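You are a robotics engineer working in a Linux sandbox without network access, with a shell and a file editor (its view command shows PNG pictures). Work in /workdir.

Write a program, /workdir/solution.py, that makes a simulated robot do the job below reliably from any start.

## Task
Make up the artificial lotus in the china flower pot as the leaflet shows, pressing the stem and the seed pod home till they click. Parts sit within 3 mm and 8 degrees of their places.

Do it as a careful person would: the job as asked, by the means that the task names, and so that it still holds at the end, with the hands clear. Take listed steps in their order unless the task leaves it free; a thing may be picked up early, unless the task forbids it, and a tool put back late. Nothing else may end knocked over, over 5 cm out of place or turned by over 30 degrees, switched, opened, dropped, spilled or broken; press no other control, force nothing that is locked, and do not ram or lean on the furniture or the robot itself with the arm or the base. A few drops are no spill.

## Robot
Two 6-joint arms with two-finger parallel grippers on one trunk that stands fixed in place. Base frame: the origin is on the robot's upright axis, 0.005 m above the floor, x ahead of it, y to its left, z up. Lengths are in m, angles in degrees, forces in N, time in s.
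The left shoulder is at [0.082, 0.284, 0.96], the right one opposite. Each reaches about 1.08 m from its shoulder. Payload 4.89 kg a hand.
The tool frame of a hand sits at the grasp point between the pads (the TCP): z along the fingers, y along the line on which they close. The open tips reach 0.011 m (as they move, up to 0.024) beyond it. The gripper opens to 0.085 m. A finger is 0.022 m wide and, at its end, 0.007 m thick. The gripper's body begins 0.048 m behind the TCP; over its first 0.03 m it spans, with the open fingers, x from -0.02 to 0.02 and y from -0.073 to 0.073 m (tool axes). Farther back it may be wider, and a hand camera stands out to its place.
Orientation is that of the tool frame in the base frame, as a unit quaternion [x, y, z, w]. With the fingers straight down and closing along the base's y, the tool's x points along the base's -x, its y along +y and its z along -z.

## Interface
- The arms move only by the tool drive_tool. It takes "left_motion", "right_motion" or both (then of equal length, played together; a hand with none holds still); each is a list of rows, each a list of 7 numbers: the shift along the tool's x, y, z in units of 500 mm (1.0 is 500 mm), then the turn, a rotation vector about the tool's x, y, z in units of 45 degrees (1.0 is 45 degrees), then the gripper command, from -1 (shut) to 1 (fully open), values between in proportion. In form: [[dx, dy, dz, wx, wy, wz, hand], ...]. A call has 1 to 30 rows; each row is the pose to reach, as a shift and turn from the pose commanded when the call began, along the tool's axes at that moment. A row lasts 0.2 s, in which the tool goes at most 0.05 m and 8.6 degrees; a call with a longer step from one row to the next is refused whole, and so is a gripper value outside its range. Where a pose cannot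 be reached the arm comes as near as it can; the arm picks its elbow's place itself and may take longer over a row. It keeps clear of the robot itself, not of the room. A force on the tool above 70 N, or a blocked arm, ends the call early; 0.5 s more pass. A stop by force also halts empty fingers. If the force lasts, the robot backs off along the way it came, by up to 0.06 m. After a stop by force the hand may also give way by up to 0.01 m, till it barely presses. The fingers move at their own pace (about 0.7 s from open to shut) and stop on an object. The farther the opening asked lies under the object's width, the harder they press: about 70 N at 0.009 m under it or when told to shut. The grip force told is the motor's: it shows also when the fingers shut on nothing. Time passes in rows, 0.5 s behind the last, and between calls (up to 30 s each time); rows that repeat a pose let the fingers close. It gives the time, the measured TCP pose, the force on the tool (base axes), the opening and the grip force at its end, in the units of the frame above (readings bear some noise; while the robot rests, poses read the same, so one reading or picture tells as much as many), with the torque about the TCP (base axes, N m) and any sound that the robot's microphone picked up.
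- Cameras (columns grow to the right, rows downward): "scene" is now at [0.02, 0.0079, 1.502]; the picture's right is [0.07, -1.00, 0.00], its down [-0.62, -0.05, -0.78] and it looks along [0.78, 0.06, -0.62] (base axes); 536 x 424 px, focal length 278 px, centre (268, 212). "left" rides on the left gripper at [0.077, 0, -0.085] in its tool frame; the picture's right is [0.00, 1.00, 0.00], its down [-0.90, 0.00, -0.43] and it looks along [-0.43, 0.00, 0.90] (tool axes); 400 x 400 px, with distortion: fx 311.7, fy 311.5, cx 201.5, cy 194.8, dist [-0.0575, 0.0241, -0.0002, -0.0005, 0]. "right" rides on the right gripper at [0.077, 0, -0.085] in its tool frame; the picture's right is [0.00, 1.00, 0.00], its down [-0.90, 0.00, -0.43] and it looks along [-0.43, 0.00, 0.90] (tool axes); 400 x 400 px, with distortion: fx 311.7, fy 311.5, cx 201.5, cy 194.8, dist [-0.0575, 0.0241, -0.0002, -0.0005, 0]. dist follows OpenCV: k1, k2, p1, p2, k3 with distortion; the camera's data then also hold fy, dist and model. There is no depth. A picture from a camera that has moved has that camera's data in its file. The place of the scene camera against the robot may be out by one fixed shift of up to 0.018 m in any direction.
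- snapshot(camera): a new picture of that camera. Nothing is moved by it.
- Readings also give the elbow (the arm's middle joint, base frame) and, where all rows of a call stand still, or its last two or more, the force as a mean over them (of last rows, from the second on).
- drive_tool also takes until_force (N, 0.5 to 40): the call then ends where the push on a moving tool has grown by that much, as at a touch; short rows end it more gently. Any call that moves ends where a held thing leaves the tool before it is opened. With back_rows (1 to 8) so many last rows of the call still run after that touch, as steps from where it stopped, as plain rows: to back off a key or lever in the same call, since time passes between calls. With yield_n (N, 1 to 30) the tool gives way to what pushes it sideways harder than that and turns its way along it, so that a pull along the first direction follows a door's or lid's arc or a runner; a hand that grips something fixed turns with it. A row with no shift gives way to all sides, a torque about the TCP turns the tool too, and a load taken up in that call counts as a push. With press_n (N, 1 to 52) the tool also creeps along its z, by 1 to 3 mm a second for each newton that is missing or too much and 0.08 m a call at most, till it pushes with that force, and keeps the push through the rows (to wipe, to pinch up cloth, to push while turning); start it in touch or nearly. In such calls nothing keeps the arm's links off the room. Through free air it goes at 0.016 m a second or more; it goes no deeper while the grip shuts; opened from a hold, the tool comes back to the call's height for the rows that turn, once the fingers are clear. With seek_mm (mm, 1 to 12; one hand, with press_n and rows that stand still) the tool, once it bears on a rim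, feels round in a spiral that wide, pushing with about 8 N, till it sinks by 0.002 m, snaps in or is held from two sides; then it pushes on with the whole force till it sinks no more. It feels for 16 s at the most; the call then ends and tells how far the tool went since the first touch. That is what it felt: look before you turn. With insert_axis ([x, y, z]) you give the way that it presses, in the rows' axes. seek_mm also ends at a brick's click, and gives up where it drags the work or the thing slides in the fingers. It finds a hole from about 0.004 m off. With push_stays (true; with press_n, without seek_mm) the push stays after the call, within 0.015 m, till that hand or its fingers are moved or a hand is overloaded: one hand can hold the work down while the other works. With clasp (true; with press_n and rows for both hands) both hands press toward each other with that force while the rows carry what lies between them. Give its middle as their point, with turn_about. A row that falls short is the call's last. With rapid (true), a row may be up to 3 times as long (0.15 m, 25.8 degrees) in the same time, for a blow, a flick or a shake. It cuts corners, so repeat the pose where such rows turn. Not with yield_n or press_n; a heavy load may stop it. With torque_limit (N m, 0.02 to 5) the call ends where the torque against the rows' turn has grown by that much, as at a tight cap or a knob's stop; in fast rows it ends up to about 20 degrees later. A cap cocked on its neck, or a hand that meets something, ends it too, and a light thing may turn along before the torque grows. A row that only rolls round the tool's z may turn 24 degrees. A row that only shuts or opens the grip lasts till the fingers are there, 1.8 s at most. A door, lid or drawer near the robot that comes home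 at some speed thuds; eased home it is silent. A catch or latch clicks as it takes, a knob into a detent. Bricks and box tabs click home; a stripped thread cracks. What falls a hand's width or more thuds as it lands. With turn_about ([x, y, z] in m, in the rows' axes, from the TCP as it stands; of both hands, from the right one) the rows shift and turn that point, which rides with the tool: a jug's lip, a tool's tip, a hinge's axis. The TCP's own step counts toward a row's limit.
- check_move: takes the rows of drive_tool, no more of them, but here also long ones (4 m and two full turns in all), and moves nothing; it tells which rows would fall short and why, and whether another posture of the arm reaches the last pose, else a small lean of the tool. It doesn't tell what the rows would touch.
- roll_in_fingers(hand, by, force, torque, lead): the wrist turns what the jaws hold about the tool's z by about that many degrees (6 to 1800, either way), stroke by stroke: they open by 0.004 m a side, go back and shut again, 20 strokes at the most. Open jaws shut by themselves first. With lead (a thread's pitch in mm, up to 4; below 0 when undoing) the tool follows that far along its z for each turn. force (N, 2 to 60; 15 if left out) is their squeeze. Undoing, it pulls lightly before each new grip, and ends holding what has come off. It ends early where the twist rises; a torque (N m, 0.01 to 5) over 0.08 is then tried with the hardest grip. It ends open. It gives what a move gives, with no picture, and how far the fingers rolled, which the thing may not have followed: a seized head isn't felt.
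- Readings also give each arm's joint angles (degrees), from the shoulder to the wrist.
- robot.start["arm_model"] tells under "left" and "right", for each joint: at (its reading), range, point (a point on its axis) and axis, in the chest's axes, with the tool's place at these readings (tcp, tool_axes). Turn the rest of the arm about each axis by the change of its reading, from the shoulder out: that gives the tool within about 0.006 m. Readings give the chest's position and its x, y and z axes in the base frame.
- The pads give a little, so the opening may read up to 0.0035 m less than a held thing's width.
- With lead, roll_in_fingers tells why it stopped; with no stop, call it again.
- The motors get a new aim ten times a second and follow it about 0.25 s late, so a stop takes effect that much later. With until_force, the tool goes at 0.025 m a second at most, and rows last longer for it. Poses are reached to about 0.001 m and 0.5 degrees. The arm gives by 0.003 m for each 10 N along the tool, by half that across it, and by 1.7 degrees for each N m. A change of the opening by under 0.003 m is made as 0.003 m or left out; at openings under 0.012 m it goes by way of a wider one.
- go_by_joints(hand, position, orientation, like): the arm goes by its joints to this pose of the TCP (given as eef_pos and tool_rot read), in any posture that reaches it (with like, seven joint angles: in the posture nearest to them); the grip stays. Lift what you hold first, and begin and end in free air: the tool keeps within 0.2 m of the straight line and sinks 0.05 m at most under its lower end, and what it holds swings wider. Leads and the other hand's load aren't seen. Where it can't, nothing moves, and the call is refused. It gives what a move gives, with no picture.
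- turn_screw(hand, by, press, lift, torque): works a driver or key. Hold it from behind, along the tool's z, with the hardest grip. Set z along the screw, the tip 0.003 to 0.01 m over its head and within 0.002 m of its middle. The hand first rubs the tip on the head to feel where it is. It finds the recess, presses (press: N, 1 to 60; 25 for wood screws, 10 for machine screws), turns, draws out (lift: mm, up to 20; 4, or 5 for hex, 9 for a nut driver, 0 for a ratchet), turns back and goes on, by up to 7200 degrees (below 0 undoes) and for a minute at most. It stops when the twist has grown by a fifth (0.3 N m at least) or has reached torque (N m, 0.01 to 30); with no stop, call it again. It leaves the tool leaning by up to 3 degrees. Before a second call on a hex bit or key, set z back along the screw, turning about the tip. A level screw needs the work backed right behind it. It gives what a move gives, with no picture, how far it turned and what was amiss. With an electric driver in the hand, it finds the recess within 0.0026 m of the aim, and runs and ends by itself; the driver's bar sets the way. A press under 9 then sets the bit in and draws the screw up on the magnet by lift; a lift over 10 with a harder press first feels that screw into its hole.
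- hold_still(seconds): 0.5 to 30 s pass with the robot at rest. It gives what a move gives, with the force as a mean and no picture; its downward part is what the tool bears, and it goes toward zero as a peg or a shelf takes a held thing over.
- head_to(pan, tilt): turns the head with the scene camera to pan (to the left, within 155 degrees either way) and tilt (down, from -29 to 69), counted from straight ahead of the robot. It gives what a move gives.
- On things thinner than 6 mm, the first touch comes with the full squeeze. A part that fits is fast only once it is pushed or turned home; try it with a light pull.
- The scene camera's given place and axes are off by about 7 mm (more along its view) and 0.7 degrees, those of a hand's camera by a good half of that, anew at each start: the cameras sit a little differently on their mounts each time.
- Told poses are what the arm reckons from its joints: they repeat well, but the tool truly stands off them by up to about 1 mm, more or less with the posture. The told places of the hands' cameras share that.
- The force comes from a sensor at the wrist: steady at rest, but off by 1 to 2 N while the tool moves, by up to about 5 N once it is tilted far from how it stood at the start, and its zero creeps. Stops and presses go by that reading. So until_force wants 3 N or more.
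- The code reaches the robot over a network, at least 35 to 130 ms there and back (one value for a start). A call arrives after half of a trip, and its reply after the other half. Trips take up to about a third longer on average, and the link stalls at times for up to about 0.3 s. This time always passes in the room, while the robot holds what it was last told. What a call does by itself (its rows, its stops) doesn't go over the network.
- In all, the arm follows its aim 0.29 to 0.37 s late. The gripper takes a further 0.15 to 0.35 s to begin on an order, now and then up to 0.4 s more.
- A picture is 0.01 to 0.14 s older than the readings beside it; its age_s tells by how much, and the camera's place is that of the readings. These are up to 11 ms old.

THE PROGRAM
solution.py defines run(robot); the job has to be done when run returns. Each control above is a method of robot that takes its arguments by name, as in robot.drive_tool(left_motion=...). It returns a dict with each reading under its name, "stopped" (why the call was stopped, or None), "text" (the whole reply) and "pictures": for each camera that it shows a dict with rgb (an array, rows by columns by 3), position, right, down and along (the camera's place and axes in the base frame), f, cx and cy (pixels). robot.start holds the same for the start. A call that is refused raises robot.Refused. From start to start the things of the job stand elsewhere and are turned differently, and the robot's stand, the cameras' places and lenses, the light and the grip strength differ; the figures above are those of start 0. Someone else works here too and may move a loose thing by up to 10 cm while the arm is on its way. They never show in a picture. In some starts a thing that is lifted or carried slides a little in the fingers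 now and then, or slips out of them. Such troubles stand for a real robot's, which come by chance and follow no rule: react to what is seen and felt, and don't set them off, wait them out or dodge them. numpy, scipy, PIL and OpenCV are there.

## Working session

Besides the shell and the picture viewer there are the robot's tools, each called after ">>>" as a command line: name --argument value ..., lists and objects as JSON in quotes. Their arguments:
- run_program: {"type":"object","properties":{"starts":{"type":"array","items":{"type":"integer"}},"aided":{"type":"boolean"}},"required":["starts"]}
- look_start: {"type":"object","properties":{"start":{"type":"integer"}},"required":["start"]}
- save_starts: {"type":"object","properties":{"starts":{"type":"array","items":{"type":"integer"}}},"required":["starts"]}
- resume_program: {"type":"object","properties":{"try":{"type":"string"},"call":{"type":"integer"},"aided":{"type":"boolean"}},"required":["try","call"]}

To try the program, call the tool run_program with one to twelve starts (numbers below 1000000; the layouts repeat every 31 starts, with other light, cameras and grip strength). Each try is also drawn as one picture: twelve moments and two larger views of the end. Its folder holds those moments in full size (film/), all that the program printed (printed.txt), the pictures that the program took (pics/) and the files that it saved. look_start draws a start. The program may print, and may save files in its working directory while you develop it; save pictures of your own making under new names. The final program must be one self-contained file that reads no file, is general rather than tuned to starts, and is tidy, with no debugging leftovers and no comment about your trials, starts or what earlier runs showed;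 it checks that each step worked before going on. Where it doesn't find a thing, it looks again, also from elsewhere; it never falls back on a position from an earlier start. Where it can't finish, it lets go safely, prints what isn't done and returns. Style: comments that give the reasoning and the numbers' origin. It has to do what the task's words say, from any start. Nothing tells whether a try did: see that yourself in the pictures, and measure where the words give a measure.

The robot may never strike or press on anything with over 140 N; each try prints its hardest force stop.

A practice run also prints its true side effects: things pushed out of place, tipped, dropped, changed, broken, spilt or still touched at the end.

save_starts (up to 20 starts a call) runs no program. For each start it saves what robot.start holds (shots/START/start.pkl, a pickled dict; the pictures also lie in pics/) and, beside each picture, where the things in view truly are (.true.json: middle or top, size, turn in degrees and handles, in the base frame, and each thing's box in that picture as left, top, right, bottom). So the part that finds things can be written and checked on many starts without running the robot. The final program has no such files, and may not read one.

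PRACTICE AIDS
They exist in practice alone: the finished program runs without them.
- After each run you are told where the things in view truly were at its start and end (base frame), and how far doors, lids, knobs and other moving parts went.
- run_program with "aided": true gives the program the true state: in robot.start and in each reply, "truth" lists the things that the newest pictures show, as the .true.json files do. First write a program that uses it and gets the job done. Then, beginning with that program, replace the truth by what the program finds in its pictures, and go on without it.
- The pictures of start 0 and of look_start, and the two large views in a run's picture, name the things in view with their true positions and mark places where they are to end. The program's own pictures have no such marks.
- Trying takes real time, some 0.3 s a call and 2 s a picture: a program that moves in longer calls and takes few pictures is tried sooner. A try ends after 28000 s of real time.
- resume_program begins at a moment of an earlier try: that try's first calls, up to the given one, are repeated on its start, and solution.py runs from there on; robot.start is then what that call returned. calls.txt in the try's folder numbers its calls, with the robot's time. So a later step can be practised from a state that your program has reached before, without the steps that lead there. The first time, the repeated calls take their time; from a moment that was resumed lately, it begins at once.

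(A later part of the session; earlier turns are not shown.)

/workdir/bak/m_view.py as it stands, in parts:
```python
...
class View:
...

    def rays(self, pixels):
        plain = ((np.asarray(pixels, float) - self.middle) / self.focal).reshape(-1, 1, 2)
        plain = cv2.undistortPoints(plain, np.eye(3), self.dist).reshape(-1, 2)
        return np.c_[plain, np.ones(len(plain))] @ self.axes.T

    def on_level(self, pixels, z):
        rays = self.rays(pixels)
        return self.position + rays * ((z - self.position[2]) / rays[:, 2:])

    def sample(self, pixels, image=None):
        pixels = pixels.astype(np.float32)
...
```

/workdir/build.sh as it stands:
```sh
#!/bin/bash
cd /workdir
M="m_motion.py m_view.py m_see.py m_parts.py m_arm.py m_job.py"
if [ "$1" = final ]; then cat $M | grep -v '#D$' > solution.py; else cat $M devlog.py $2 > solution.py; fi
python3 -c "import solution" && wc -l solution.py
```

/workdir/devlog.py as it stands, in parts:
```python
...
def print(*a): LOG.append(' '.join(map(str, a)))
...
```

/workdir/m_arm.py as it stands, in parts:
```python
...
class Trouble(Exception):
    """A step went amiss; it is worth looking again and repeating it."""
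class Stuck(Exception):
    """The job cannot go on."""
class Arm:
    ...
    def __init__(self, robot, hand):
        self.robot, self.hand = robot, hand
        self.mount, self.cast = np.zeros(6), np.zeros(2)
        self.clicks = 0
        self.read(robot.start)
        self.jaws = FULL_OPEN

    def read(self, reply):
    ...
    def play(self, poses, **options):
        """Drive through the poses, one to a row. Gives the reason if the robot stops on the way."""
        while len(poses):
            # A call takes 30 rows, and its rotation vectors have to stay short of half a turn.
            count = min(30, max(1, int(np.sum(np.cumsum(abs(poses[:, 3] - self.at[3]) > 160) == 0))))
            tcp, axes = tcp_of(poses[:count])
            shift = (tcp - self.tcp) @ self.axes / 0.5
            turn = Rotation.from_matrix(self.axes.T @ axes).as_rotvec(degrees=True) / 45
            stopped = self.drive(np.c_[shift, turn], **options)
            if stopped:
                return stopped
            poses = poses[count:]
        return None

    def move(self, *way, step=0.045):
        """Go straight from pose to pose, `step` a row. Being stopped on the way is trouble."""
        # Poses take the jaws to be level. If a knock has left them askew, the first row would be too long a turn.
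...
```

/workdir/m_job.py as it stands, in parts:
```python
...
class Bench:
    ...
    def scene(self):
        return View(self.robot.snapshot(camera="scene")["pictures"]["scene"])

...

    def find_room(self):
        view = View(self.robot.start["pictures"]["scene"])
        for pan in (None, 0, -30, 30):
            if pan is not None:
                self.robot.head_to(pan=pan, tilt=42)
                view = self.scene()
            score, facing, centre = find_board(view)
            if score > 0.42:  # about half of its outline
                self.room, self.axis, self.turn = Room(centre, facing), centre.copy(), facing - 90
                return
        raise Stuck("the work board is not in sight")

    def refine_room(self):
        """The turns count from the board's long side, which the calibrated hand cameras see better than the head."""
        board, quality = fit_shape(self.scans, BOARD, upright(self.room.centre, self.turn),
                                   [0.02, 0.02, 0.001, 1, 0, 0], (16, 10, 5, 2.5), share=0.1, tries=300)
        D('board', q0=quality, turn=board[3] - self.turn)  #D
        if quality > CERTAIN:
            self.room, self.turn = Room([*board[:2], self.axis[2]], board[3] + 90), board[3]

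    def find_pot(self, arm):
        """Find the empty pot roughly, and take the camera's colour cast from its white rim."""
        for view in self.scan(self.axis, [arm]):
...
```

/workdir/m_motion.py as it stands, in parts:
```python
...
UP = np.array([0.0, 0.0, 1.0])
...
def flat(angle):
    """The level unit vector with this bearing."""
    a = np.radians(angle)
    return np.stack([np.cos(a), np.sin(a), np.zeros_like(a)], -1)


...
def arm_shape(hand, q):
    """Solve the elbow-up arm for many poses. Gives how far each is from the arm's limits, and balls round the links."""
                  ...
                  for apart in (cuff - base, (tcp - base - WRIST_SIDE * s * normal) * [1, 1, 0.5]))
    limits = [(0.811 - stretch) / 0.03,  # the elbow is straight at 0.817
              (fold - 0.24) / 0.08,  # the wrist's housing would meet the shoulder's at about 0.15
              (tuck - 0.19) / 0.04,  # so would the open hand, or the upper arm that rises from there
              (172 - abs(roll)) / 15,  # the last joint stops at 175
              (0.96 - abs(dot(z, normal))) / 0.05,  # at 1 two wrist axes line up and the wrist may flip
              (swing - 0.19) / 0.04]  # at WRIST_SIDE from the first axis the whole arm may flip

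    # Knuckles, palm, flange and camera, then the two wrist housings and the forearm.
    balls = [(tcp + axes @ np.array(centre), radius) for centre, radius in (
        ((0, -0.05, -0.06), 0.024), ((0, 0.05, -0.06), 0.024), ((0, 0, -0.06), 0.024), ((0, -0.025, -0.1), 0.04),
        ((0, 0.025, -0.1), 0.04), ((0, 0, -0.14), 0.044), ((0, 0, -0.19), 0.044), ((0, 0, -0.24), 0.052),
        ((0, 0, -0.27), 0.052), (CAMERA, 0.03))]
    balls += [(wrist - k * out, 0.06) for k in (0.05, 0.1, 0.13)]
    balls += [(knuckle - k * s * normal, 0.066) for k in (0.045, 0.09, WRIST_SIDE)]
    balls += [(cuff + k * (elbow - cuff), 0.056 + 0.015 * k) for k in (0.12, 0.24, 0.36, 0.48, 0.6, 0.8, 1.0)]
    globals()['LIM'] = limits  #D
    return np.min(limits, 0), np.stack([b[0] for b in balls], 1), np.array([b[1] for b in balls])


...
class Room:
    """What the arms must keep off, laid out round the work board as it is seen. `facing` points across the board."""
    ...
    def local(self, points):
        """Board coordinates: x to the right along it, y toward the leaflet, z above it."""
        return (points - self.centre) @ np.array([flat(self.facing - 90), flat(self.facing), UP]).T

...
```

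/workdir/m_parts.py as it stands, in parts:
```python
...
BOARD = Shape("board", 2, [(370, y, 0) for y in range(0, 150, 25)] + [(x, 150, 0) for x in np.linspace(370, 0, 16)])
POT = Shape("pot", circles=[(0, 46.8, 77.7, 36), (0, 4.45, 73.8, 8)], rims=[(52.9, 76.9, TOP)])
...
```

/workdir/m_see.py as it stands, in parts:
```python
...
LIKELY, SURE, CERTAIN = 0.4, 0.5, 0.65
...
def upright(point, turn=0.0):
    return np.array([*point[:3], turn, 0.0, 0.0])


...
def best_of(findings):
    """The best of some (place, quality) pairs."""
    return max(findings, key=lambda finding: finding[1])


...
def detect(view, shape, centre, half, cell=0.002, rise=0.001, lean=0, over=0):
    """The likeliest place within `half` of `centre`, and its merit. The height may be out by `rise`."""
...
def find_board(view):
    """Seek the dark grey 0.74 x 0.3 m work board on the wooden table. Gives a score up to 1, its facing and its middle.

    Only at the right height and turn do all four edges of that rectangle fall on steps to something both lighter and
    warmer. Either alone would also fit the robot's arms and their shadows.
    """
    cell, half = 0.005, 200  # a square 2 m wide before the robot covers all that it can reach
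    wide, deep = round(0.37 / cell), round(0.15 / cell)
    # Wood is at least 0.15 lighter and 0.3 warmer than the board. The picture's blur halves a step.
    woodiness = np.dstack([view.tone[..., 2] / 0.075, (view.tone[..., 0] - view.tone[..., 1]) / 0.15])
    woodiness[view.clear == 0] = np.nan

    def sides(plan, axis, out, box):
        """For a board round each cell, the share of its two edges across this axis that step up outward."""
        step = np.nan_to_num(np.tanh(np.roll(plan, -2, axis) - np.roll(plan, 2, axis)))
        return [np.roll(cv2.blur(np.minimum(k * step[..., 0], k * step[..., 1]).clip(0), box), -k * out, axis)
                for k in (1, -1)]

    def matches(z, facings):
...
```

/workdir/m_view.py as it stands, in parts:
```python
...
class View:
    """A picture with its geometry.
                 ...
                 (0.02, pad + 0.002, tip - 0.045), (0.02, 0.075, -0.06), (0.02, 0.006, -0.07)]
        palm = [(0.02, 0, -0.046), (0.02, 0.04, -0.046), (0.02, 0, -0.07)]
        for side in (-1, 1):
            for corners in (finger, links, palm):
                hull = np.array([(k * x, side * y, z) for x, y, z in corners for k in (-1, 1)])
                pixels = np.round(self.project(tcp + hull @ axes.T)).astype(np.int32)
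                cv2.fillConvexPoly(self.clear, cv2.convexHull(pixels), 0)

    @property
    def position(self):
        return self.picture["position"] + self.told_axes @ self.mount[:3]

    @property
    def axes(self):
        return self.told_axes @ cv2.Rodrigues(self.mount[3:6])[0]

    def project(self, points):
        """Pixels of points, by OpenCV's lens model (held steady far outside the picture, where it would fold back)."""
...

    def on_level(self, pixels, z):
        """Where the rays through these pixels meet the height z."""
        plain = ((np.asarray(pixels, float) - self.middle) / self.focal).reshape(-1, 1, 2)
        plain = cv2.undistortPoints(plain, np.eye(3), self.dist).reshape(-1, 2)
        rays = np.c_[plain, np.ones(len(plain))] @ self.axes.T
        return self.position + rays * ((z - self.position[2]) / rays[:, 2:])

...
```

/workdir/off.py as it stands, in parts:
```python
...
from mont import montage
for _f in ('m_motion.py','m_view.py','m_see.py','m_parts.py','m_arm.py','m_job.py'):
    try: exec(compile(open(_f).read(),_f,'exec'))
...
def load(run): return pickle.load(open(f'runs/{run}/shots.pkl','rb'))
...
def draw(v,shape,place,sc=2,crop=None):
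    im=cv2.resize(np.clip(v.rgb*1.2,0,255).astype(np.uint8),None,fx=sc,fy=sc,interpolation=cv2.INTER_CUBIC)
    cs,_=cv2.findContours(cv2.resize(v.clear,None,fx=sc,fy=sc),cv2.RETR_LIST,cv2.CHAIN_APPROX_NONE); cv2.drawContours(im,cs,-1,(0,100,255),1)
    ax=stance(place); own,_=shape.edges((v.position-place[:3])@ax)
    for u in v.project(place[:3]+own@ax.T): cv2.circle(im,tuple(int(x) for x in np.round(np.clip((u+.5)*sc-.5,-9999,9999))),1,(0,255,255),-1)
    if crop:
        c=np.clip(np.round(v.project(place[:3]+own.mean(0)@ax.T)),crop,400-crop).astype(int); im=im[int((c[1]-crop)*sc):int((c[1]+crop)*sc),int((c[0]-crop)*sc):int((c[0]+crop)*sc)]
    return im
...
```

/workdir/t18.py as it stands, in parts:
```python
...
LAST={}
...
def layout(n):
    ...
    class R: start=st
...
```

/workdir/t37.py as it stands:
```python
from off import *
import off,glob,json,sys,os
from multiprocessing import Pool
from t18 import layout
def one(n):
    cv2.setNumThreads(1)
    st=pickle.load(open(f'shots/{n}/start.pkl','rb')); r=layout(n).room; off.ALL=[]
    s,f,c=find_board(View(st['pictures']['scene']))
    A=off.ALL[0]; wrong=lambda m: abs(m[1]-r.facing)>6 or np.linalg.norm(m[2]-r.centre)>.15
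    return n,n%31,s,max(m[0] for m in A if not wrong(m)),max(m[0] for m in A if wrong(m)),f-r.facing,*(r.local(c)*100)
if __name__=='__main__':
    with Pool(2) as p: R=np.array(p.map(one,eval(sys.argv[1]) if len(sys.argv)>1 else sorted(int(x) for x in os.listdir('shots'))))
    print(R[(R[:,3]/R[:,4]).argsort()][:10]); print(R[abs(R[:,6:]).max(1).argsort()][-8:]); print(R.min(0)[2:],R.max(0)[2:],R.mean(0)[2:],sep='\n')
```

>>> save_starts --starts '[163,194,225,256,287,318,349,380,169,200,231,262,293,324,355,143,174,205,152,183]'

```text
shots/163: start.pkl, pics/000_scene.true.json, pics/000_right.true.json, pics/000_left.true.json
shots/194: start.pkl, pics/000_scene.true.json, pics/000_right.true.json, pics/000_left.true.json
shots/225: start.pkl, pics/000_scene.true.json, pics/000_right.true.json, pics/000_left.true.json
shots/256: start.pkl, pics/000_scene.true.json, pics/000_right.true.json, pics/000_left.true.json
shots/287: start.pkl, pics/000_scene.true.json, pics/000_right.true.json, pics/000_left.true.json
shots/318: start.pkl, pics/000_scene.true.json, pics/000_right.true.json, pics/000_left.true.json
shots/349: start.pkl, pics/000_scene.true.json, pics/000_right.true.json, pics/000_left.true.json
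shots/380: start.pkl, pics/000_scene.true.json, pics/000_right.true.json, pics/000_left.true.json
shots/169: start.pkl, pics/000_scene.true.json, pics/000_right.true.json, pics/000_left.true.json
shots/200: start.pkl, pics/000_scene.true.json, pics/000_right.true.json, pics/000_left.true.json
shots/231: start.pkl, pics/000_scene.true.json, pics/000_right.true.json, pics/000_left.true.json
shots/262: start.pkl, pics/000_scene.true.json, pics/000_right.true.json, pics/000_left.true.json
shots/293: start.pkl, pics/000_scene.true.json, pics/000_right.true.json, pics/000_left.true.json
shots/324: start.pkl, pics/000_scene.true.json, pics/000_right.true.json, pics/000_left.true.json
shots/355: start.pkl, pics/000_scene.true.json, pics/000_right.true.json, pics/000_left.true.json
shots/143: start.pkl, pics/000_scene.true.json, pics/000_right.true.json, pics/000_left.true.json
shots/174: start.pkl, pics/000_scene.true.json, pics/000_right.true.json, pics/000_left.true.json
shots/205: start.pkl, pics/000_scene.true.json, pics/000_right.true.json, pics/000_left.true.json
shots/152: start.pkl, pics/000_scene.true.json, pics/000_right.true.json, pics/000_left.true.json
shots/183: start.pkl, pics/000_scene.true.json, pics/000_right.true.json, pics/000_left.true.json
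```

```bash
cd /workdir && python3 - <<'E'
s=open('m_see.py').read()
s=s.replace('''    wide, deep = round(0.37 / cell), round(0.15 / cell)
''','''    wide, deep = round(0.37 / cell) - 1, round(0.15 / cell) - 1  # in logarithms a blurred edge moves into the dark
''')
open('m_see.py','w').write(s)
s=open('m_arm.py').read()
s=s.replace("        self.clicks = 0\n        self.read(robot.start)","        self.clicks = self.knocks = 0\n        self.read(robot.start)")
s=s.replace('''        if stopped:
            raise Trouble(stopped)

    def settle''','''        if stopped:
            self.knocks += "blocked" in stopped
            if self.knocks > 2:  # something is in the way that the cameras have not seen
                raise Stuck(f"the {self.hand} arm keeps meeting something")
            raise Trouble(stopped)

    def settle''')
open('m_arm.py','w').write(s)
E
grep -h -o "stopped in row [0-9]* ([a-z]* hand): [a-zA-Z ,()]*" -r runs/0[234]*/printed.txt runs/0[234]*/log.txt | sed 's/stopped in row [0-9]* ([a-z]* hand)//' | sort | uniq -c; time OMP_NUM_THREADS=1 python3 t37.py
```

```text
     15 : the arm was blocked
      7 : the arm was blocked (forearm on something outside)
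     25 : the held thing left the tool
[[318.     8.     0.51   0.47   0.5    0.5   16.19  -0.92   0.5 ]
 [324.    14.     0.58   0.56   0.58   1.5  -14.77   0.53  -3.3 ]
 [200.    14.     0.53   0.53   0.47   0.     1.24  -1.7    1.2 ]
 [349.     8.     0.44   0.44   0.36  -1.     2.81  -0.75  -1.5 ]
 [380.     8.     0.51   0.51   0.38   0.5    1.18  -0.55  -1.  ]
 [287.     8.     0.54   0.53   0.39   1.5   -0.16  -4.14   2.5 ]
 [107.    14.     0.62   0.61   0.44  -1.     0.04  -2.43  -0.3 ]
 [355.    14.     0.67   0.66   0.44  -1.5   -0.29  -1.79   1.2 ]
 [  5.     5.     0.79   0.78   0.53  -1.5    0.22  -0.86   0.5 ]
 [ 70.     8.     0.46   0.45   0.31  -0.5   -1.4   -0.98   3.  ]]
[[139.    15.     0.76   0.76   0.39   0.    -2.95   0.1   -0.2 ]
 [137.    13.     0.8    0.78   0.46  -0.5    0.4    0.53  -3.  ]
 [ 70.     8.     0.46   0.45   0.31  -0.5   -1.4   -0.98   3.  ]
 [183.    28.     0.7    0.65   0.38   1.     3.07  -0.56  -1.9 ]
 [231.    14.     0.81   0.79   0.53   0.5    0.1   -3.33   2.2 ]
 [287.     8.     0.54   0.53   0.39   1.5   -0.16  -4.14   2.5 ]
 [324.    14.     0.58   0.56   0.58   1.5  -14.77   0.53  -3.3 ]
 [318.     8.     0.51   0.47   0.5    0.5   16.19  -0.92   0.5 ]]
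[  0.44   0.44   0.3   -2.   -14.77  -4.14  -3.3 ]
[ 0.91  0.87  0.58  1.5  16.19  2.71  3.  ]
[ 0.72  0.71  0.42  0.05 -0.12 -0.64 -0.39]
real	2m20.542s
user	4m24.192s
sys	0m9.447s
```

```bash
cd /workdir && python3 - <<'E'
s=open('m_motion.py').read()
s=s.replace("    # Knuckles, palm, flange and camera, then the two wrist housings and the forearm.","    # Knuckles, palm, flange and camera, then the two wrist housings, the forearm and, set off beside it, the upper arm.")
s=s.replace('''0.48, 0.6, 0.8, 1.0)]
''','''0.48, 0.6, 0.8, 1.0)]
    balls += [(base + k * (elbow - base) + aside * s * normal, radius) for k, aside, radius in (
        (1, 0.07, 0.075), (1, 0.15, 0.085), *((k, 0.138, 0.058) for k in np.arange(0.15, 0.9, 0.1)), (0, 0.15, 0.085))]
''')
open('m_motion.py','w').write(s)
s=open('m_view.py').read()
s=s.replace('''    @property
    def position(self):''','''    def hide_arm(self, hand, q):
        """Strike the arm whose hand has this pose from the pixels that count."""
        _, (centres,), radii = arm_shape(hand, q[None])
        rays = self.rays(np.argwhere(np.ones_like(self.clear))[:, ::-1])
        for sight, radius in zip(centres - self.position, radii):
            self.clear.flat[rays @ sight > np.sqrt(max(sight @ sight - radius ** 2, 0))] = 0

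    @property
    def position(self):''')
s=s.replace('''    def on_level(self, pixels, z):
        """Where the rays through these pixels meet the height z."""
        plain = ((np.asarray(pixels, float) - self.middle) / self.focal).reshape(-1, 1, 2)
        plain = cv2.undistortPoints(plain, np.eye(3), self.dist).reshape(-1, 2)
        rays = np.c_[plain, np.ones(len(plain))] @ self.axes.T
''','''    def rays(self, pixels):
        plain = ((np.asarray(pixels, float) - self.middle) / self.focal).reshape(-1, 1, 2)
        plain = cv2.undistortPoints(plain, np.eye(3), self.dist).reshape(-1, 2)
        rays = np.c_[plain, np.ones(len(plain))] @ self.axes.T
        return rays / np.linalg.norm(rays, axis=1, keepdims=True)

    def on_level(self, pixels, z):
        """Where the rays through these pixels meet the height z."""
        rays = self.rays(pixels)
''')
open('m_view.py','w').write(s)
s=open('m_see.py').read()
s=s.replace('''        """For a board round each cell, the share of its two edges across this axis that step up outward."""
        step = np.nan_to_num(np.tanh(np.roll(plan, -2, axis) - np.roll(plan, 2, axis)))
        return [np.roll(cv2.blur(np.minimum(k * step[..., 0], k * step[..., 1]).clip(0), box), -k * out, axis)
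                for k in (1, -1)]
''','''        """For a board round each cell, how much of its two edges across this axis steps up outward."""
        step = np.tanh(np.roll(plan, -2, axis) - np.roll(plan, 2, axis))
        for k in (1, -1):
            rise = np.minimum(k * step[..., 0], k * step[..., 1]).clip(0)
            yield np.roll(cv2.blur(np.nan_to_num(rise, nan=0.25), box), -k * out, axis)  # a hidden edge may be there
''')
open('m_see.py','w').write(s)
s=open('m_job.py').read()
s=s.replace('''                view = self.scene()
            score, facing''','''                view = self.scene()
            for arm in self.arms:
                view.hide_arm(arm.hand, arm.at)
            score, facing''')
open('m_job.py','w').write(s)
s=open('t37.py').read()
s=s.replace("r=layout(n).room; off.ALL=[]","job=layout(n); r=job.room; off.ALL=[]; v=View(st['pictures']['scene'])\n    for a in job.arms: v.hide_arm(a.hand,a.at)").replace("find_board(View(st['pictures']['scene']))","find_board(v)")
open('t37.py','w').write(s)
E
cat > t39.py <<'E'
from off import *
from t18 import layout
ims=[]
for n in (318,324,349,62):
    st=pickle.load(open(f'shots/{n}/start.pkl','rb')); job=layout(n); v=View(st['pictures']['scene'])
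    for a in job.arms: v.hide_arm(a.hand,a.at)
    s,f,c=find_board(v); ims.append(draw(v,BOARD,upright(c,f-90),1.25))
cv2.imwrite('v/a.png',np.vstack([np.hstack(ims[:2]),np.hstack(ims[2:])])[...,::-1])
E
python3 t39.py; time OMP_NUM_THREADS=1 python3 t37.py
```

```text
[[380.     8.     0.44   0.42   0.44   0.5   20.68  -0.38  -1.  ]
 [324.    14.     0.55   0.55   0.53   1.   -14.06  -1.7   -0.8 ]
 [349.     8.     0.46   0.46   0.43  -0.5    7.61  -0.56  -1.5 ]
 [194.     8.     0.39   0.39   0.35   1.    -2.57   1.61  -2.  ]
 [200.    14.     0.48   0.47   0.42  -0.5   -8.59   0.51  -0.8 ]
 [318.     8.     0.47   0.47   0.4    0.5   -8.81  -1.14   0.5 ]
 [ 70.     8.     0.44   0.43   0.37   0.5   13.19  -0.95   3.  ]
 [163.     8.     0.48   0.47   0.38  -1.    -1.19  -0.68   2.  ]
 [287.     8.     0.48   0.47   0.36   2.    -1.35  -3.96   2.  ]
 [293.    14.     0.62   0.61   0.46  -1.5    0.26   0.2    0.2 ]]
[[287.     8.     0.48   0.47   0.36   2.    -1.35  -3.96   2.  ]
 [132.     8.     0.58   0.57   0.4    0.    -2.1   -4.28   2.5 ]
 [349.     8.     0.46   0.46   0.43  -0.5    7.61  -0.56  -1.5 ]
 [200.    14.     0.48   0.47   0.42  -0.5   -8.59   0.51  -0.8 ]
 [318.     8.     0.47   0.47   0.4    0.5   -8.81  -1.14   0.5 ]
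 [ 70.     8.     0.44   0.43   0.37   0.5   13.19  -0.95   3.  ]
 [324.    14.     0.55   0.55   0.53   1.   -14.06  -1.7   -0.8 ]
 [380.     8.     0.44   0.42   0.44   0.5   20.68  -0.38  -1.  ]]
[  0.39   0.39   0.33  -1.5  -14.06  -4.28  -3.  ]
[ 0.91  0.87  0.55  2.   20.68  2.51  3.  ]
[ 0.7   0.68  0.42  0.05 -0.16 -0.67 -0.39]
real	2m32.869s
user	4m46.330s
sys	0m6.735s
```

View /workdir/v/a.png

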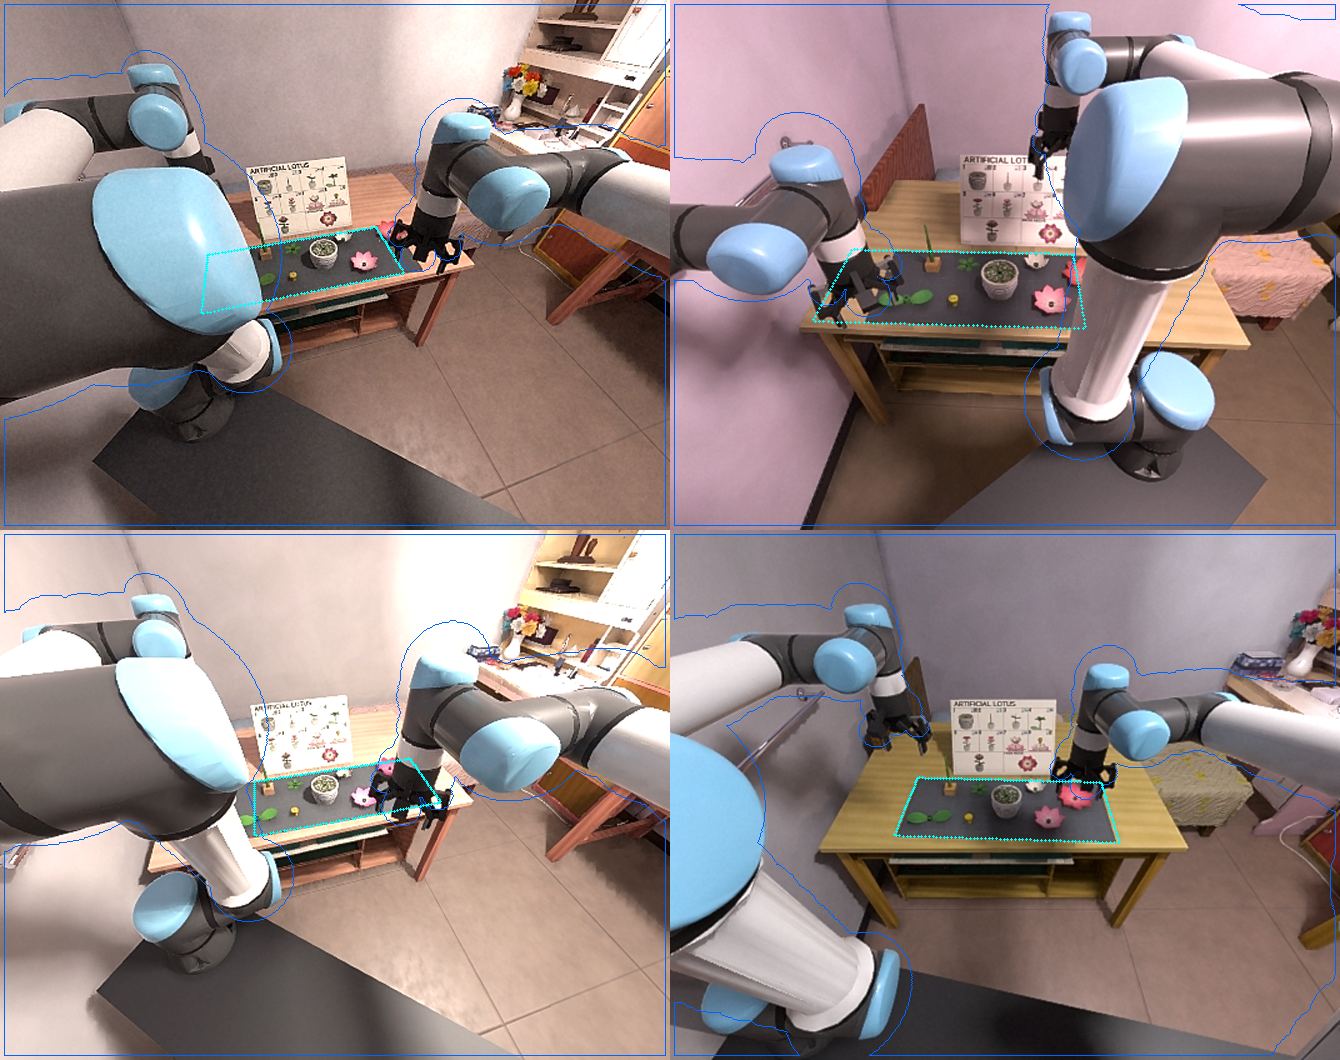

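```bash
cd /workdir && sed -n 140,274p m_see.py; grep -n "POT\b\|BOARD" -A3 m_parts.py | head -40
```

```text
        change = x * leeway
        turn = cv2.Rodrigues(frame @ np.radians(change[[4, 5, 3]]))[0]
        return guess[:3] + frame @ change[:3] + lever - turn @ lever, turn @ guess_axes

    def edges_near(x, reach):
        return [find_edges(view, shape, *moved(x), reach) for view in views]

    def offsets(x, edges):
        point, axes = moved(x)
        return np.concatenate([dot(view.project(point + own @ axes.T) - pixels, normal)
                               for view, (own, pixels, normal, _) in zip(views, edges)])

    def misfit(x, edges, scale):
        errors = offsets(x, edges) / scale  # under Cauchy's loss the edges of other things hardly count
        return np.append(np.sign(errors) * np.sqrt(np.log1p(errors ** 2)) * scale, 0.7 * x)

    def refine(x):
        for reach in reaches:
            edges = edges_near(x, reach)
            x = least_squares(misfit, x, args=(edges, reach / 4), max_nfev=20).x
        seen = np.concatenate([e[3] for e in edges])
        hits = np.sum(abs(offsets(x, edges)) < 0.9)
        return place_of(*moved(x)), hits / max(seen.sum(), share * len(seen), 30) - 0.002 * x @ x

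    def promise(x):
        return np.sum(np.exp(-(offsets(x, edges_near(x, 8)) / 5) ** 2))

    scattered = sorted(np.random.default_rng(0).normal(size=(tries, 6)) * (leeway > 0), key=promise)[-5:]
    return best_of(refine(x) for x in [np.zeros(6)] + scattered)


def likeness(tone, colour):
    """1 for this colour, toward 0 for others. A deeper shade of the same hue counts too."""
    strength = float(np.hypot(*colour))
    excess = np.linalg.norm(tone[..., :2], axis=-1, keepdims=True) / max(1.15 * strength, 0.55)
    chroma = tone[..., :2] / np.maximum(excess, 1)
    return np.exp(-np.sum((chroma - np.float32(colour)) ** 2, -1) / (0.13 + 0.25 * strength) ** 2)


def spot_outline(view, shape, centre, half, cell, over):
    """Try the outline, tipped over by `over`, at every cell of a level square and every turn; gives three guesses.

    The picture is laid onto level layers, so each outline point adds one shifted window of its layer to the score.
    Edge directions are kept as doubled angles, which makes them blind to which side is the brighter one.
    """
    toward, rest = view.position - centre, stance([0, 0, 0, 0, over, 0])
    points, tangents = shape.edges(UP * toward[2] @ rest)
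    size = np.linalg.norm(points @ rest[:2].T, axis=1).max()
    inner = round(half / cell)
    rim = int(size / cell) + 2
    layers, pitch = {}, 4 * cell

    def layer(z):
        level = round(z / pitch)
        if level not in layers:
            pixels = view.project(level_grid(centre + UP * level * pitch, (inner + rim) * cell, cell))
            blur = max(0.4 * cell * view.focal[0] / np.linalg.norm(toward), 0.3)
            tone = view.sample(pixels, cv2.GaussianBlur(view.tone, (0, 0), blur))
            clear = view.sample(pixels, view.clear).astype(np.float32)
            gy, gx = np.gradient(tone, axis=(0, 1))
            xx, yy, xy = (cv2.GaussianBlur(dot(a, b) * clear, (0, 0), 0.8) for a, b in ((gx, gx), (gy, gy), (gx, gy)))
            power = clear / (xx + yy + 0.035 ** 2)  # all edges that stand out of the grain count alike
            layers[level] = np.stack([(xx - yy) * power, 2 * xy * power, clear]), tone, {}
        return layers[level]

    def window(image, point):
        x, y = rim + np.round(point[:2] / cell).astype(int)
        return image[..., y:y + 2 * inner + 1, x:x + 2 * inner + 1]

    # From one turn to the next the outermost point moves by 2.5 cells. A round thing on its axis needs one turn only.
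    period = 360 if over % 180 else shape.period % 360
    turns = np.unique(np.linspace(0, period, max(6, int(np.radians(period) * size / (2.5 * cell))), endpoint=False))
    stances, scores = [stance([0, 0, 0, turn, 0, 0]) @ rest for turn in turns], []
    for axes in stances:
        outline, seen = 0.0, 0.0
        for point, (tx, ty, _) in zip(points @ axes.T, (tangents @ axes.T).tolist()):
            field = window(layer(point[2])[0], point)
            outline = outline + (field[0] * (ty * ty - tx * tx) - field[1] * (2 * tx * ty)) / (tx * tx + ty * ty)
            seen = seen + field[2]
        score = outline / np.maximum(seen, 0.6 * len(points))
        for probes, colour in shape.colours:
            match, seen = 0.25, 0.5  # probes out of sight count as half a match
            for point in probes @ axes.T:
                field, tone, likes = layer(point[2])
                if colour not in likes:
                    likes[colour] = likeness(tone, colour) * field[2]
                match, seen = match + window(likes[colour], point), seen + window(field[2], point)
            score = score * np.minimum(0.3 + 1.4 * match / seen, 1)
        scores.append(score)
    return best_cells(np.array(scores), stances, centre, cell)


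def spot_stem(view, shape, centre, half, cell):
    """A standing stem has no level outline to go by: seek a thin upright streak of green that ends at its height."""
    green = likeness(view.tone, GREEN) * view.clear
    ridge = np.clip(green - cv2.GaussianBlur(green, (0, 0), 10), 0, 0.3) / 0.3
    top = shape.walls[0][2] / 1000
    streak = np.mean([view.plan(centre + UP * z, half, cell, ridge) for z in np.linspace(0.2, 1, 12) * top], 0)
    beyond = view.plan(centre + UP * (top + 0.015), half, cell, ridge)
    return best_cells((streak - 0.3 * beyond)[None], [np.eye(3)], centre, cell)


def best_cells(scores, stances, centre, cell):
    """The places of the three highest separate peaks among the score maps, which come one to a stance."""
    best, which, middle = scores.max(0), scores.argmax(0), scores.shape[1] // 2
    places = []
    for _ in range(3):
        y, x = np.unravel_index(best.argmax(), best.shape)
        places.append(place_of(centre + np.array([x - middle, y - middle, 0]) * cell, stances[which[y, x]]))
        cv2.circle(best, (int(x), int(y)), 6, -1, -1)
    return places


def colour_match(view, shape, place):
    """1 if a good third of the probes in sight show the thing's colour, down to 0.3 if none does."""
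    match = 1.0
    for probes, colour in shape.colours:
        pixels = view.project(place[:3] + probes @ stance(place).T)[None]
        clear = view.sample(pixels, view.clear)
        alike = np.sum(likeness(view.sample(pixels, view.tone), colour) * clear)
        match *= min(0.3 + 2 * (alike + 0.1) / (clear.sum() + 0.5), 1)
    return match


def detect(view, shape, centre, half, cell=0.002, rise=0.001, lean=0, over=0):
    """The likeliest place within `half` of `centre`, and its merit. The height may be out by `rise`."""
    found = []
    standing_stem = shape is STEM and not over
    for guess in (spot_stem(view, shape, centre, half, cell) if standing_stem
                  else spot_outline(view, shape, centre, half, cell, over)):
        place, quality = fit_shape([view], shape, guess, [0.004, 0.004, rise + 0.0005 * lean, 6, lean, lean])
        found.append((place, quality * colour_match(view, shape, place)))
    return best_of(found)


12:BOARD = Shape("board", 2, [(370, y, 0) for y in range(0, 150, 25)] + [(x, 150, 0) for x in np.linspace(370, 0, 16)])
13:POT = Shape("pot", circles=[(0, 46.8, 77.7, 36), (0, 4.45, 73.8, 8)], rims=[(52.9, 76.9, TOP)])
14-STEM = Shape("stem", rims=[(3.5, 165, TOP), (7.5, 25, FOOT)],
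15-             walls=[(3.5, 110, 165, 0), (5.5, 60, 110, 0), (7.5, 25, 60, 0)],
16-             colours=[(0, 90, 1, 0, GREEN), (0, 150, 1, 0, GREEN)])
```

```bash
cd /workdir && cat > t40.py <<'E'
from off import *
import off,glob,json,sys,os
from multiprocessing import Pool
from t18 import layout
def one(n):
    cv2.setNumThreads(1)
    st=pickle.load(open(f'shots/{n}/start.pkl','rb')); job=layout(n); r=job.room; v=View(st['pictures']['scene'])
    for a in job.arms: v.hide_arm(a.hand,a.at)
    if not os.path.exists(f'shots/{n}/b.pkl'): pickle.dump(find_board(v),open(f'shots/{n}/b.pkl','wb'))
    s,f,c=pickle.load(open(f'shots/{n}/b.pkl','rb'))
    p,q=detect(v,POT,c,.3,.003,rise=.01)
    t=v.project(job.axis+UP*.07); cv2.circle(v.clear,(int(t[0]),int(t[1])),22,0,-1)
    p2,q2=detect(v,POT,c,.3,.003,rise=.01)
    return n,n%31,s,q,q2,*(r.local(p[:3])*100+[0,2,0])
if __name__=='__main__':
    with Pool(2) as p: R=np.array(p.map(one,eval(sys.argv[1]) if len(sys.argv)>1 else sorted(int(x) for x in os.listdir('shots'))))
    print(R[(R[:,3]/R[:,4]).argsort()][:10]); print(R[abs(R[:,5:]).max(1).argsort()][-8:]); print(R.min(0)[2:],R.max(0)[2:],R.mean(0)[2:],sep='\n')
E
time OMP_NUM_THREADS=1 python3 t40.py
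```

```text
[[139.    15.     0.77   0.57   0.6   11.41  -9.65  -0.99]
 [105.    12.     0.77   0.66   0.66  -2.5   -0.12  -1.91]
 [131.     7.     0.68   0.73   0.68   0.67   0.94  -1.26]
 [108.    15.     0.69   0.66   0.61   1.26   0.85  -1.27]
 [ 18.    18.     0.77   0.68   0.6   -0.33   3.7   -2.61]
 [119.    26.     0.73   0.77   0.66   0.07   1.31  -1.28]
 [194.     8.     0.39   0.8    0.68   0.05   1.55  -0.94]
 [ 17.    17.     0.74   0.68   0.55   0.35  -1.62   0.38]
 [118.    25.     0.76   0.62   0.5   -1.25   0.12  -1.73]
 [ 10.    10.     0.71   0.8    0.64   0.41  -0.74   1.5 ]]
[[130.     6.     0.76   0.77   0.48  -0.21   0.73  -2.89]
 [163.     8.     0.48   0.78   0.58  -0.66  -1.04   2.96]
 [132.     8.     0.58   0.82   0.5   -0.27  -3.02   2.12]
 [138.    14.     0.68   0.8    0.34  -0.5   -3.54   3.66]
 [113.    20.     0.75   0.75   0.44   0.15   3.69  -2.85]
 [ 18.    18.     0.77   0.68   0.6   -0.33   3.7   -2.61]
 [287.     8.     0.48   0.76   0.46   0.48  -3.93   3.03]
 [139.    15.     0.77   0.57   0.6   11.41  -9.65  -0.99]]
[ 0.39  0.57  0.32 -2.5  -9.65 -2.89]
[ 0.91  0.86  0.68 11.41  3.7   3.66]
[ 0.7   0.78  0.46 -0.06 -0.25 -0.29]
real	2m44.929s
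user	5m8.096s
sys	0m9.432s
```

```bash
cd /workdir && python3 - <<'E'
s=open('m_job.py').read()
old=s[s.index('    def find_room(self):'):s.index('    def refine_room')]
new='''    def find_room(self):
        """Find the board with the head camera. No arm moves before that, as the board tells where the wall is."""
        view = View(self.robot.start["pictures"]["scene"])
        for pan in (None, 0, -20, 20, -40, 40):
            if pan is not None:
                self.robot.head_to(pan=pan, tilt=42)
                view = self.scene()
            for arm in self.arms:
                view.hide_arm(arm.hand, arm.at)
            score, facing, centre = find_board(view)
            if 0.33 < score < CERTAIN:
                # Only the long sides show, as the arms hide the ends. The pot stands midway between those.
                pot, score = best_of(detect(view, POT, centre + x * flat(facing - 90), 0.04, 0.003, rise=0.01)
                                     for x in np.arange(-0.24, 0.25, 0.06))
                centre += flat(facing - 90) * ((pot[:3] - centre) @ flat(facing - 90))
            D('room', score=score)  #D
            if score > CERTAIN:
                self.room, self.axis, self.turn = Room(centre, facing), centre.copy(), facing - 90
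                return
        raise Stuck("the work board is not in sight")

'''
open('m_job.py','w').write(s.replace(old,new))
E
cat > t41.py <<'E'
from off import *
import off,glob,json,sys,os
from multiprocessing import Pool
from t18 import layout,LAST
FB=find_board
def one(n):
    cv2.setNumThreads(1)
    job=layout(n); r=job.room; S=[]
    def fb(v):
        if not os.path.exists(f'shots/{n}/b.pkl'): pickle.dump(FB(v),open(f'shots/{n}/b.pkl','wb'))
        b=pickle.load(open(f'shots/{n}/b.pkl','rb')); S.append(b[0]); return b
    off.find_board=fb
    try: job.find_room()
    except AttributeError: return n,n%31,S[0],LAST['score'],99,99,99,99
    return n,n%31,S[0],LAST['score'],job.room.facing-r.facing,*(r.local(job.room.centre)*100)
if __name__=='__main__':
    with Pool(2) as p: R=np.array(p.map(one,eval(sys.argv[1]) if len(sys.argv)>1 else sorted(int(x) for x in os.listdir('shots'))))
    L=R[R[:,2]<.65]; print(len(L),len(R)); print(L[L[:,3].argsort()][:6]); print(R[abs(R[:,5:]).max(1).argsort()][-6:]); print(R.min(0)[2:],R.max(0)[2:],R.mean(0)[2:],sep='\n')
E
time OMP_NUM_THREADS=1 python3 t41.py
```

```text
24 93
[[287.     8.     0.48   0.76   2.     0.41  -3.9    2.  ]
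 [  4.     4.     0.58   0.77  -0.5    1.11   0.99  -0.7 ]
 [205.    19.     0.62   0.77   0.5   -0.49  -0.9   -0.1 ]
 [200.    14.     0.48   0.78  -0.5   -0.17   0.44  -0.8 ]
 [163.     8.     0.48   0.78  -1.    -0.62  -0.69   2.  ]
 [225.     8.     0.62   0.78  -1.     0.99  -0.72  -1.5 ]]
[[183.    28.     0.66   0.66   1.     3.07  -0.56  -1.9 ]
 [136.    12.     0.74   0.74   0.5    1.13  -3.07   0.3 ]
 [135.    11.     0.71   0.71   0.    -0.3   -3.1   -0.3 ]
 [104.    11.     0.74   0.74  -0.5   -1.23  -3.55   2.7 ]
 [287.     8.     0.48   0.76   2.     0.41  -3.9    2.  ]
 [132.     8.     0.58   0.82   0.    -0.27  -4.28   2.5 ]]
[ 0.39  0.66 -1.5  -2.95 -4.28 -3.  ]
[0.91 0.91 2.   3.07 2.51 3.  ]
[ 0.7   0.76  0.05 -0.19 -0.67 -0.39]
real	0m14.823s
user	0m27.253s
sys	0m0.901s
```

```bash
cd /workdir; ./build.sh final; awk 'length>120' solution.py; ./build.sh
```

```text
1703 solution.py
1797 solution.py
```

>>> run_program --starts '[62,70,107,324,380,287]' --aided true

```text
start 62: the program ran to its end; ended at 543 s after 333 calls; force stops 0; side effects: none; picture: runs/047_start62/film.png
truly, at the start (base frame, m): china flower pot middle [0.729, 0.148, 0.777], turned -81.0 degrees; leaf collar middle [0.634, 0.407, 0.749], turned -73.0 degrees; lotus calyx middle [0.817, 0.269, 0.745], turned -81.0 degrees; large petal ring middle [0.832, -0.099, 0.75], turned -81.0 degrees; middle petal ring middle [0.698, -0.011, 0.755], turned -81.0 degrees; small petal ring middle [0.854, 0.056, 0.756], turned -81.0 degrees; lotus stem middle [0.785, 0.379, 0.828], turned -81.0 degrees; lotus seed pod middle [0.65, 0.268, 0.753], turned -81.0 degrees; dark grey work board middle [0.749, 0.151, 0.75], turned -81.0 degrees
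truly, at the end (base frame, m): china flower pot middle [0.729, 0.148, 0.777], turned -81.0 degrees; leaf collar middle [0.729, 0.149, 0.859], turned -81.0 degrees; large petal ring middle [0.728, 0.148, 0.922], turned -101.0 degrees; middle petal ring middle [0.729, 0.146, 0.939], turned -83.0 degrees; small petal ring middle [0.729, 0.149, 0.952], turned -67.0 degrees; lotus stem middle [0.729, 0.148, 0.873], turned -82.0 degrees; lotus seed pod middle [0.729, 0.148, 0.962], turned -82.0 degrees
END stem:0.0/-1 leaf :1.0/0 calyx:0.8/-1 large:1.0/0 middl:0.7/-1 small:1.0/-1 seed :1.0/-1 NOTES []

start 70: the program ran to its end; ended at 568 s after 332 calls; force stops 0; side effects: none; picture: runs/047_start70/film.png
truly, at the start (base frame, m): china flower pot middle [0.67, 0.399, 0.778], turned -51.0 degrees; leaf collar middle [0.457, 0.575, 0.75], turned -43.0 degrees; lotus calyx middle [0.684, 0.548, 0.746], turned -51.0 degrees; large petal ring middle [0.965, 0.215, 0.752], turned 139.0 degrees; middle petal ring middle [0.723, 0.246, 0.756], turned -51.0 degrees; small petal ring middle [0.824, 0.383, 0.758], turned -51.0 degrees; lotus stem middle [0.601, 0.627, 0.829], turned -51.0 degrees; lotus seed pod middle [0.541, 0.463, 0.754], turned -51.0 degrees
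truly, at the end (base frame, m): china flower pot middle [0.67, 0.399, 0.778], turned -51.0 degrees; leaf collar middle [0.67, 0.399, 0.86], turned -51.0 degrees; large petal ring middle [0.669, 0.399, 0.923], turned 153.0 degrees; middle petal ring middle [0.671, 0.397, 0.94], turned -52.0 degrees; small petal ring middle [0.67, 0.399, 0.953], turned -36.0 degrees; lotus stem middle [0.67, 0.399, 0.874], turned -51.0 degrees; lotus seed pod middle [0.67, 0.399, 0.963], turned -51.0 degrees; dark grey work board middle [0.685, 0.412, 0.751], turned -51.0 degrees
END stem:0.0/0 leaf :0.0/0 calyx:0.9/0 large:1.0/-1 middl:0.6/0 small:0.0/0 seed :1.0/0 NOTES []

start 107: the program ran to its end; ended at 546 s after 334 calls; force stops 0; side effects: none; picture: runs/047_start107/film.png
truly, at the start (base frame, m): china flower pot middle [0.583, -0.441, 0.791], turned -127.0 degrees; leaf collar middle [0.703, -0.194, 0.763], turned -119.0 degrees; lotus calyx middle [0.731, -0.421, 0.759], turned -127.0 degrees; large petal ring middle [0.477, -0.687, 0.765], turned -127.0 degrees; middle petal ring middle [0.446, -0.529, 0.769], turned -127.0 degrees; small petal ring middle [0.603, -0.596, 0.771], turned -127.0 degrees; lotus stem middle [0.788, -0.321, 0.842], turned -127.0 degrees; lotus seed pod middle [0.614, -0.302, 0.767], turned -127.0 degrees; lotus leaflet middle [0.796, -0.68, 0.877], turned -128.0 degrees; dark grey work board middle [0.599, -0.454, 0.764], turned -127.0 degrees
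truly, at the end (base frame, m): china flower pot middle [0.582, -0.441, 0.791], turned -128.0 degrees; leaf collar middle [0.582, -0.441, 0.873], turned -127.0 degrees; large petal ring middle [0.582, -0.441, 0.936], turned -147.0 degrees; middle petal ring middle [0.581, -0.444, 0.953], turned -129.0 degrees; small petal ring middle [0.582, -0.441, 0.966], turned -112.0 degrees; lotus stem middle [0.582, -0.441, 0.887], turned -128.0 degrees; lotus seed pod middle [0.582, -0.441, 0.976], turned -128.0 degrees; dark grey work board middle [0.599, -0.454, 0.764], turned -127.0 degrees; lotus leaflet middle [0.796, -0.68, 0.877], turned -128.0 degrees
END stem:0.0/0 leaf :0.0/1 calyx:0.3/0 large:0.0/1 middl:1.2/0 small:0.0/1 seed :1.0/0 NOTES []

start 324: the program ran to its end; ended at 540 s after 332 calls; force stops 0; side effects: none; picture: runs/047_start324/film.png
truly, at the start (base frame, m): china flower pot middle [0.583, -0.441, 0.791], turned -127.0 degrees; leaf collar middle [0.703, -0.194, 0.763], turned -119.0 degrees; lotus calyx middle [0.731, -0.421, 0.759], turned -127.0 degrees; large petal ring middle [0.477, -0.687, 0.765], turned -127.0 degrees; middle petal ring middle [0.446, -0.529, 0.769], turned -127.0 degrees; small petal ring middle [0.603, -0.596, 0.771], turned -127.0 degrees; lotus stem middle [0.788, -0.321, 0.842], turned -127.0 degrees; lotus seed pod middle [0.614, -0.302, 0.767], turned -127.0 degrees; dark grey work board middle [0.599, -0.454, 0.764], turned -127.0 degrees; lotus leaflet middle [0.796, -0.68, 0.877], turned -128.0 degrees
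truly, at the end (base frame, m): china flower pot middle [0.583, -0.441, 0.791], turned -127.0 degrees; leaf collar middle [0.583, -0.441, 0.873], turned -127.0 degrees; large petal ring middle [0.583, -0.442, 0.936], turned -147.0 degrees; middle petal ring middle [0.581, -0.444, 0.953], turned -128.0 degrees; small petal ring middle [0.583, -0.441, 0.966], turned -112.0 degrees; lotus stem middle [0.583, -0.441, 0.887], turned -127.0 degrees; lotus seed pod middle [0.583, -0.441, 0.976], turned -128.0 degrees; dark grey work board middle [0.599, -0.454, 0.764], turned -127.0 degrees; lotus leaflet middle [0.796, -0.68, 0.877], turned -128.0 degrees
END stem:0.0/0 leaf :0.0/0 calyx:0.2/0 large:1.0/0 middl:1.0/0 small:0.0/0 seed :1.0/-1 NOTES []

start 380: the program ran to its end; ended at 598 s after 360 calls; force stops 0; side effects: none; picture: runs/047_start380/film.png
truly, at the start (base frame, m): china flower pot middle [0.67, 0.399, 0.778], turned -51.0 degrees; leaf collar middle [0.457, 0.575, 0.75], turned -43.0 degrees; lotus calyx middle [0.684, 0.548, 0.746], turned -51.0 degrees; large petal ring middle [0.965, 0.215, 0.752], turned 139.0 degrees; middle petal ring middle [0.723, 0.246, 0.756], turned -51.0 degrees; small petal ring middle [0.824, 0.383, 0.758], turned -51.0 degrees; lotus stem middle [0.601, 0.627, 0.829], turned -51.0 degrees; lotus seed pod middle [0.541, 0.463, 0.754], turned -51.0 degrees
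truly, at the end (base frame, m): china flower pot middle [0.67, 0.4, 0.778], turned -51.0 degrees; leaf collar middle [0.669, 0.399, 0.86], turned -51.0 degrees; large petal ring middle [0.669, 0.399, 0.923], turned 154.0 degrees; middle petal ring middle [0.672, 0.398, 0.94], turned -52.0 degrees; small petal ring middle [0.67, 0.4, 0.953], turned -35.0 degrees; lotus stem middle [0.67, 0.4, 0.874], turned -51.0 degrees; lotus seed pod middle [0.67, 0.4, 0.963], turned -51.0 degrees; dark grey work board middle [0.685, 0.412, 0.751], turned -51.0 degrees
END stem:0.0/0 leaf :1.4/0 calyx:1.1/-2 large:1.4/0 middl:0.4/0 small:0.0/1 seed :1.0/0 NOTES []

start 287: the program ran to its end; ended at 566 s after 356 calls; force stops 0; side effects: none; picture: runs/047_start287/film.png
truly, at the start (base frame, m): china flower pot middle [0.67, 0.399, 0.778], turned -51.0 degrees; leaf collar middle [0.457, 0.575, 0.75], turned -43.0 degrees; lotus calyx middle [0.684, 0.548, 0.746], turned -51.0 degrees; large petal ring middle [0.965, 0.215, 0.752], turned 139.0 degrees; middle petal ring middle [0.723, 0.246, 0.756], turned -51.0 degrees; small petal ring middle [0.824, 0.383, 0.758], turned -51.0 degrees; lotus stem middle [0.601, 0.627, 0.829], turned -51.0 degrees; lotus seed pod middle [0.541, 0.463, 0.754], turned -51.0 degrees; dark grey work board middle [0.685, 0.412, 0.751], turned -51.0 degrees
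truly, at the end (base frame, m): china flower pot middle [0.67, 0.4, 0.778], turned -51.0 degrees; leaf collar middle [0.669, 0.4, 0.86], turned -51.0 degrees; large petal ring middle [0.67, 0.399, 0.923], turned 153.0 degrees; middle petal ring middle [0.672, 0.398, 0.94], turned -52.0 degrees; small petal ring middle [0.67, 0.399, 0.953], turned -36.0 degrees; lotus stem middle [0.67, 0.4, 0.874], turned -51.0 degrees; lotus seed pod middle [0.67, 0.4, 0.963], turned -50.0 degrees; dark grey work board middle [0.685, 0.412, 0.751], turned -51.0 degrees
END stem:0.0/0 leaf :1.0/0 calyx:1.2/0 large:1.0/-1 middl:0.4/0 small:1.0/0 seed :1.0/1 NOTES ['289 the jaws missed the seed pod', 'moved lotus seed pod 0.049 @97', '300 the seed pod is not where it was seen']
```

```bash
cd /workdir; ./build.sh final
```

```text
1703 solution.py
```

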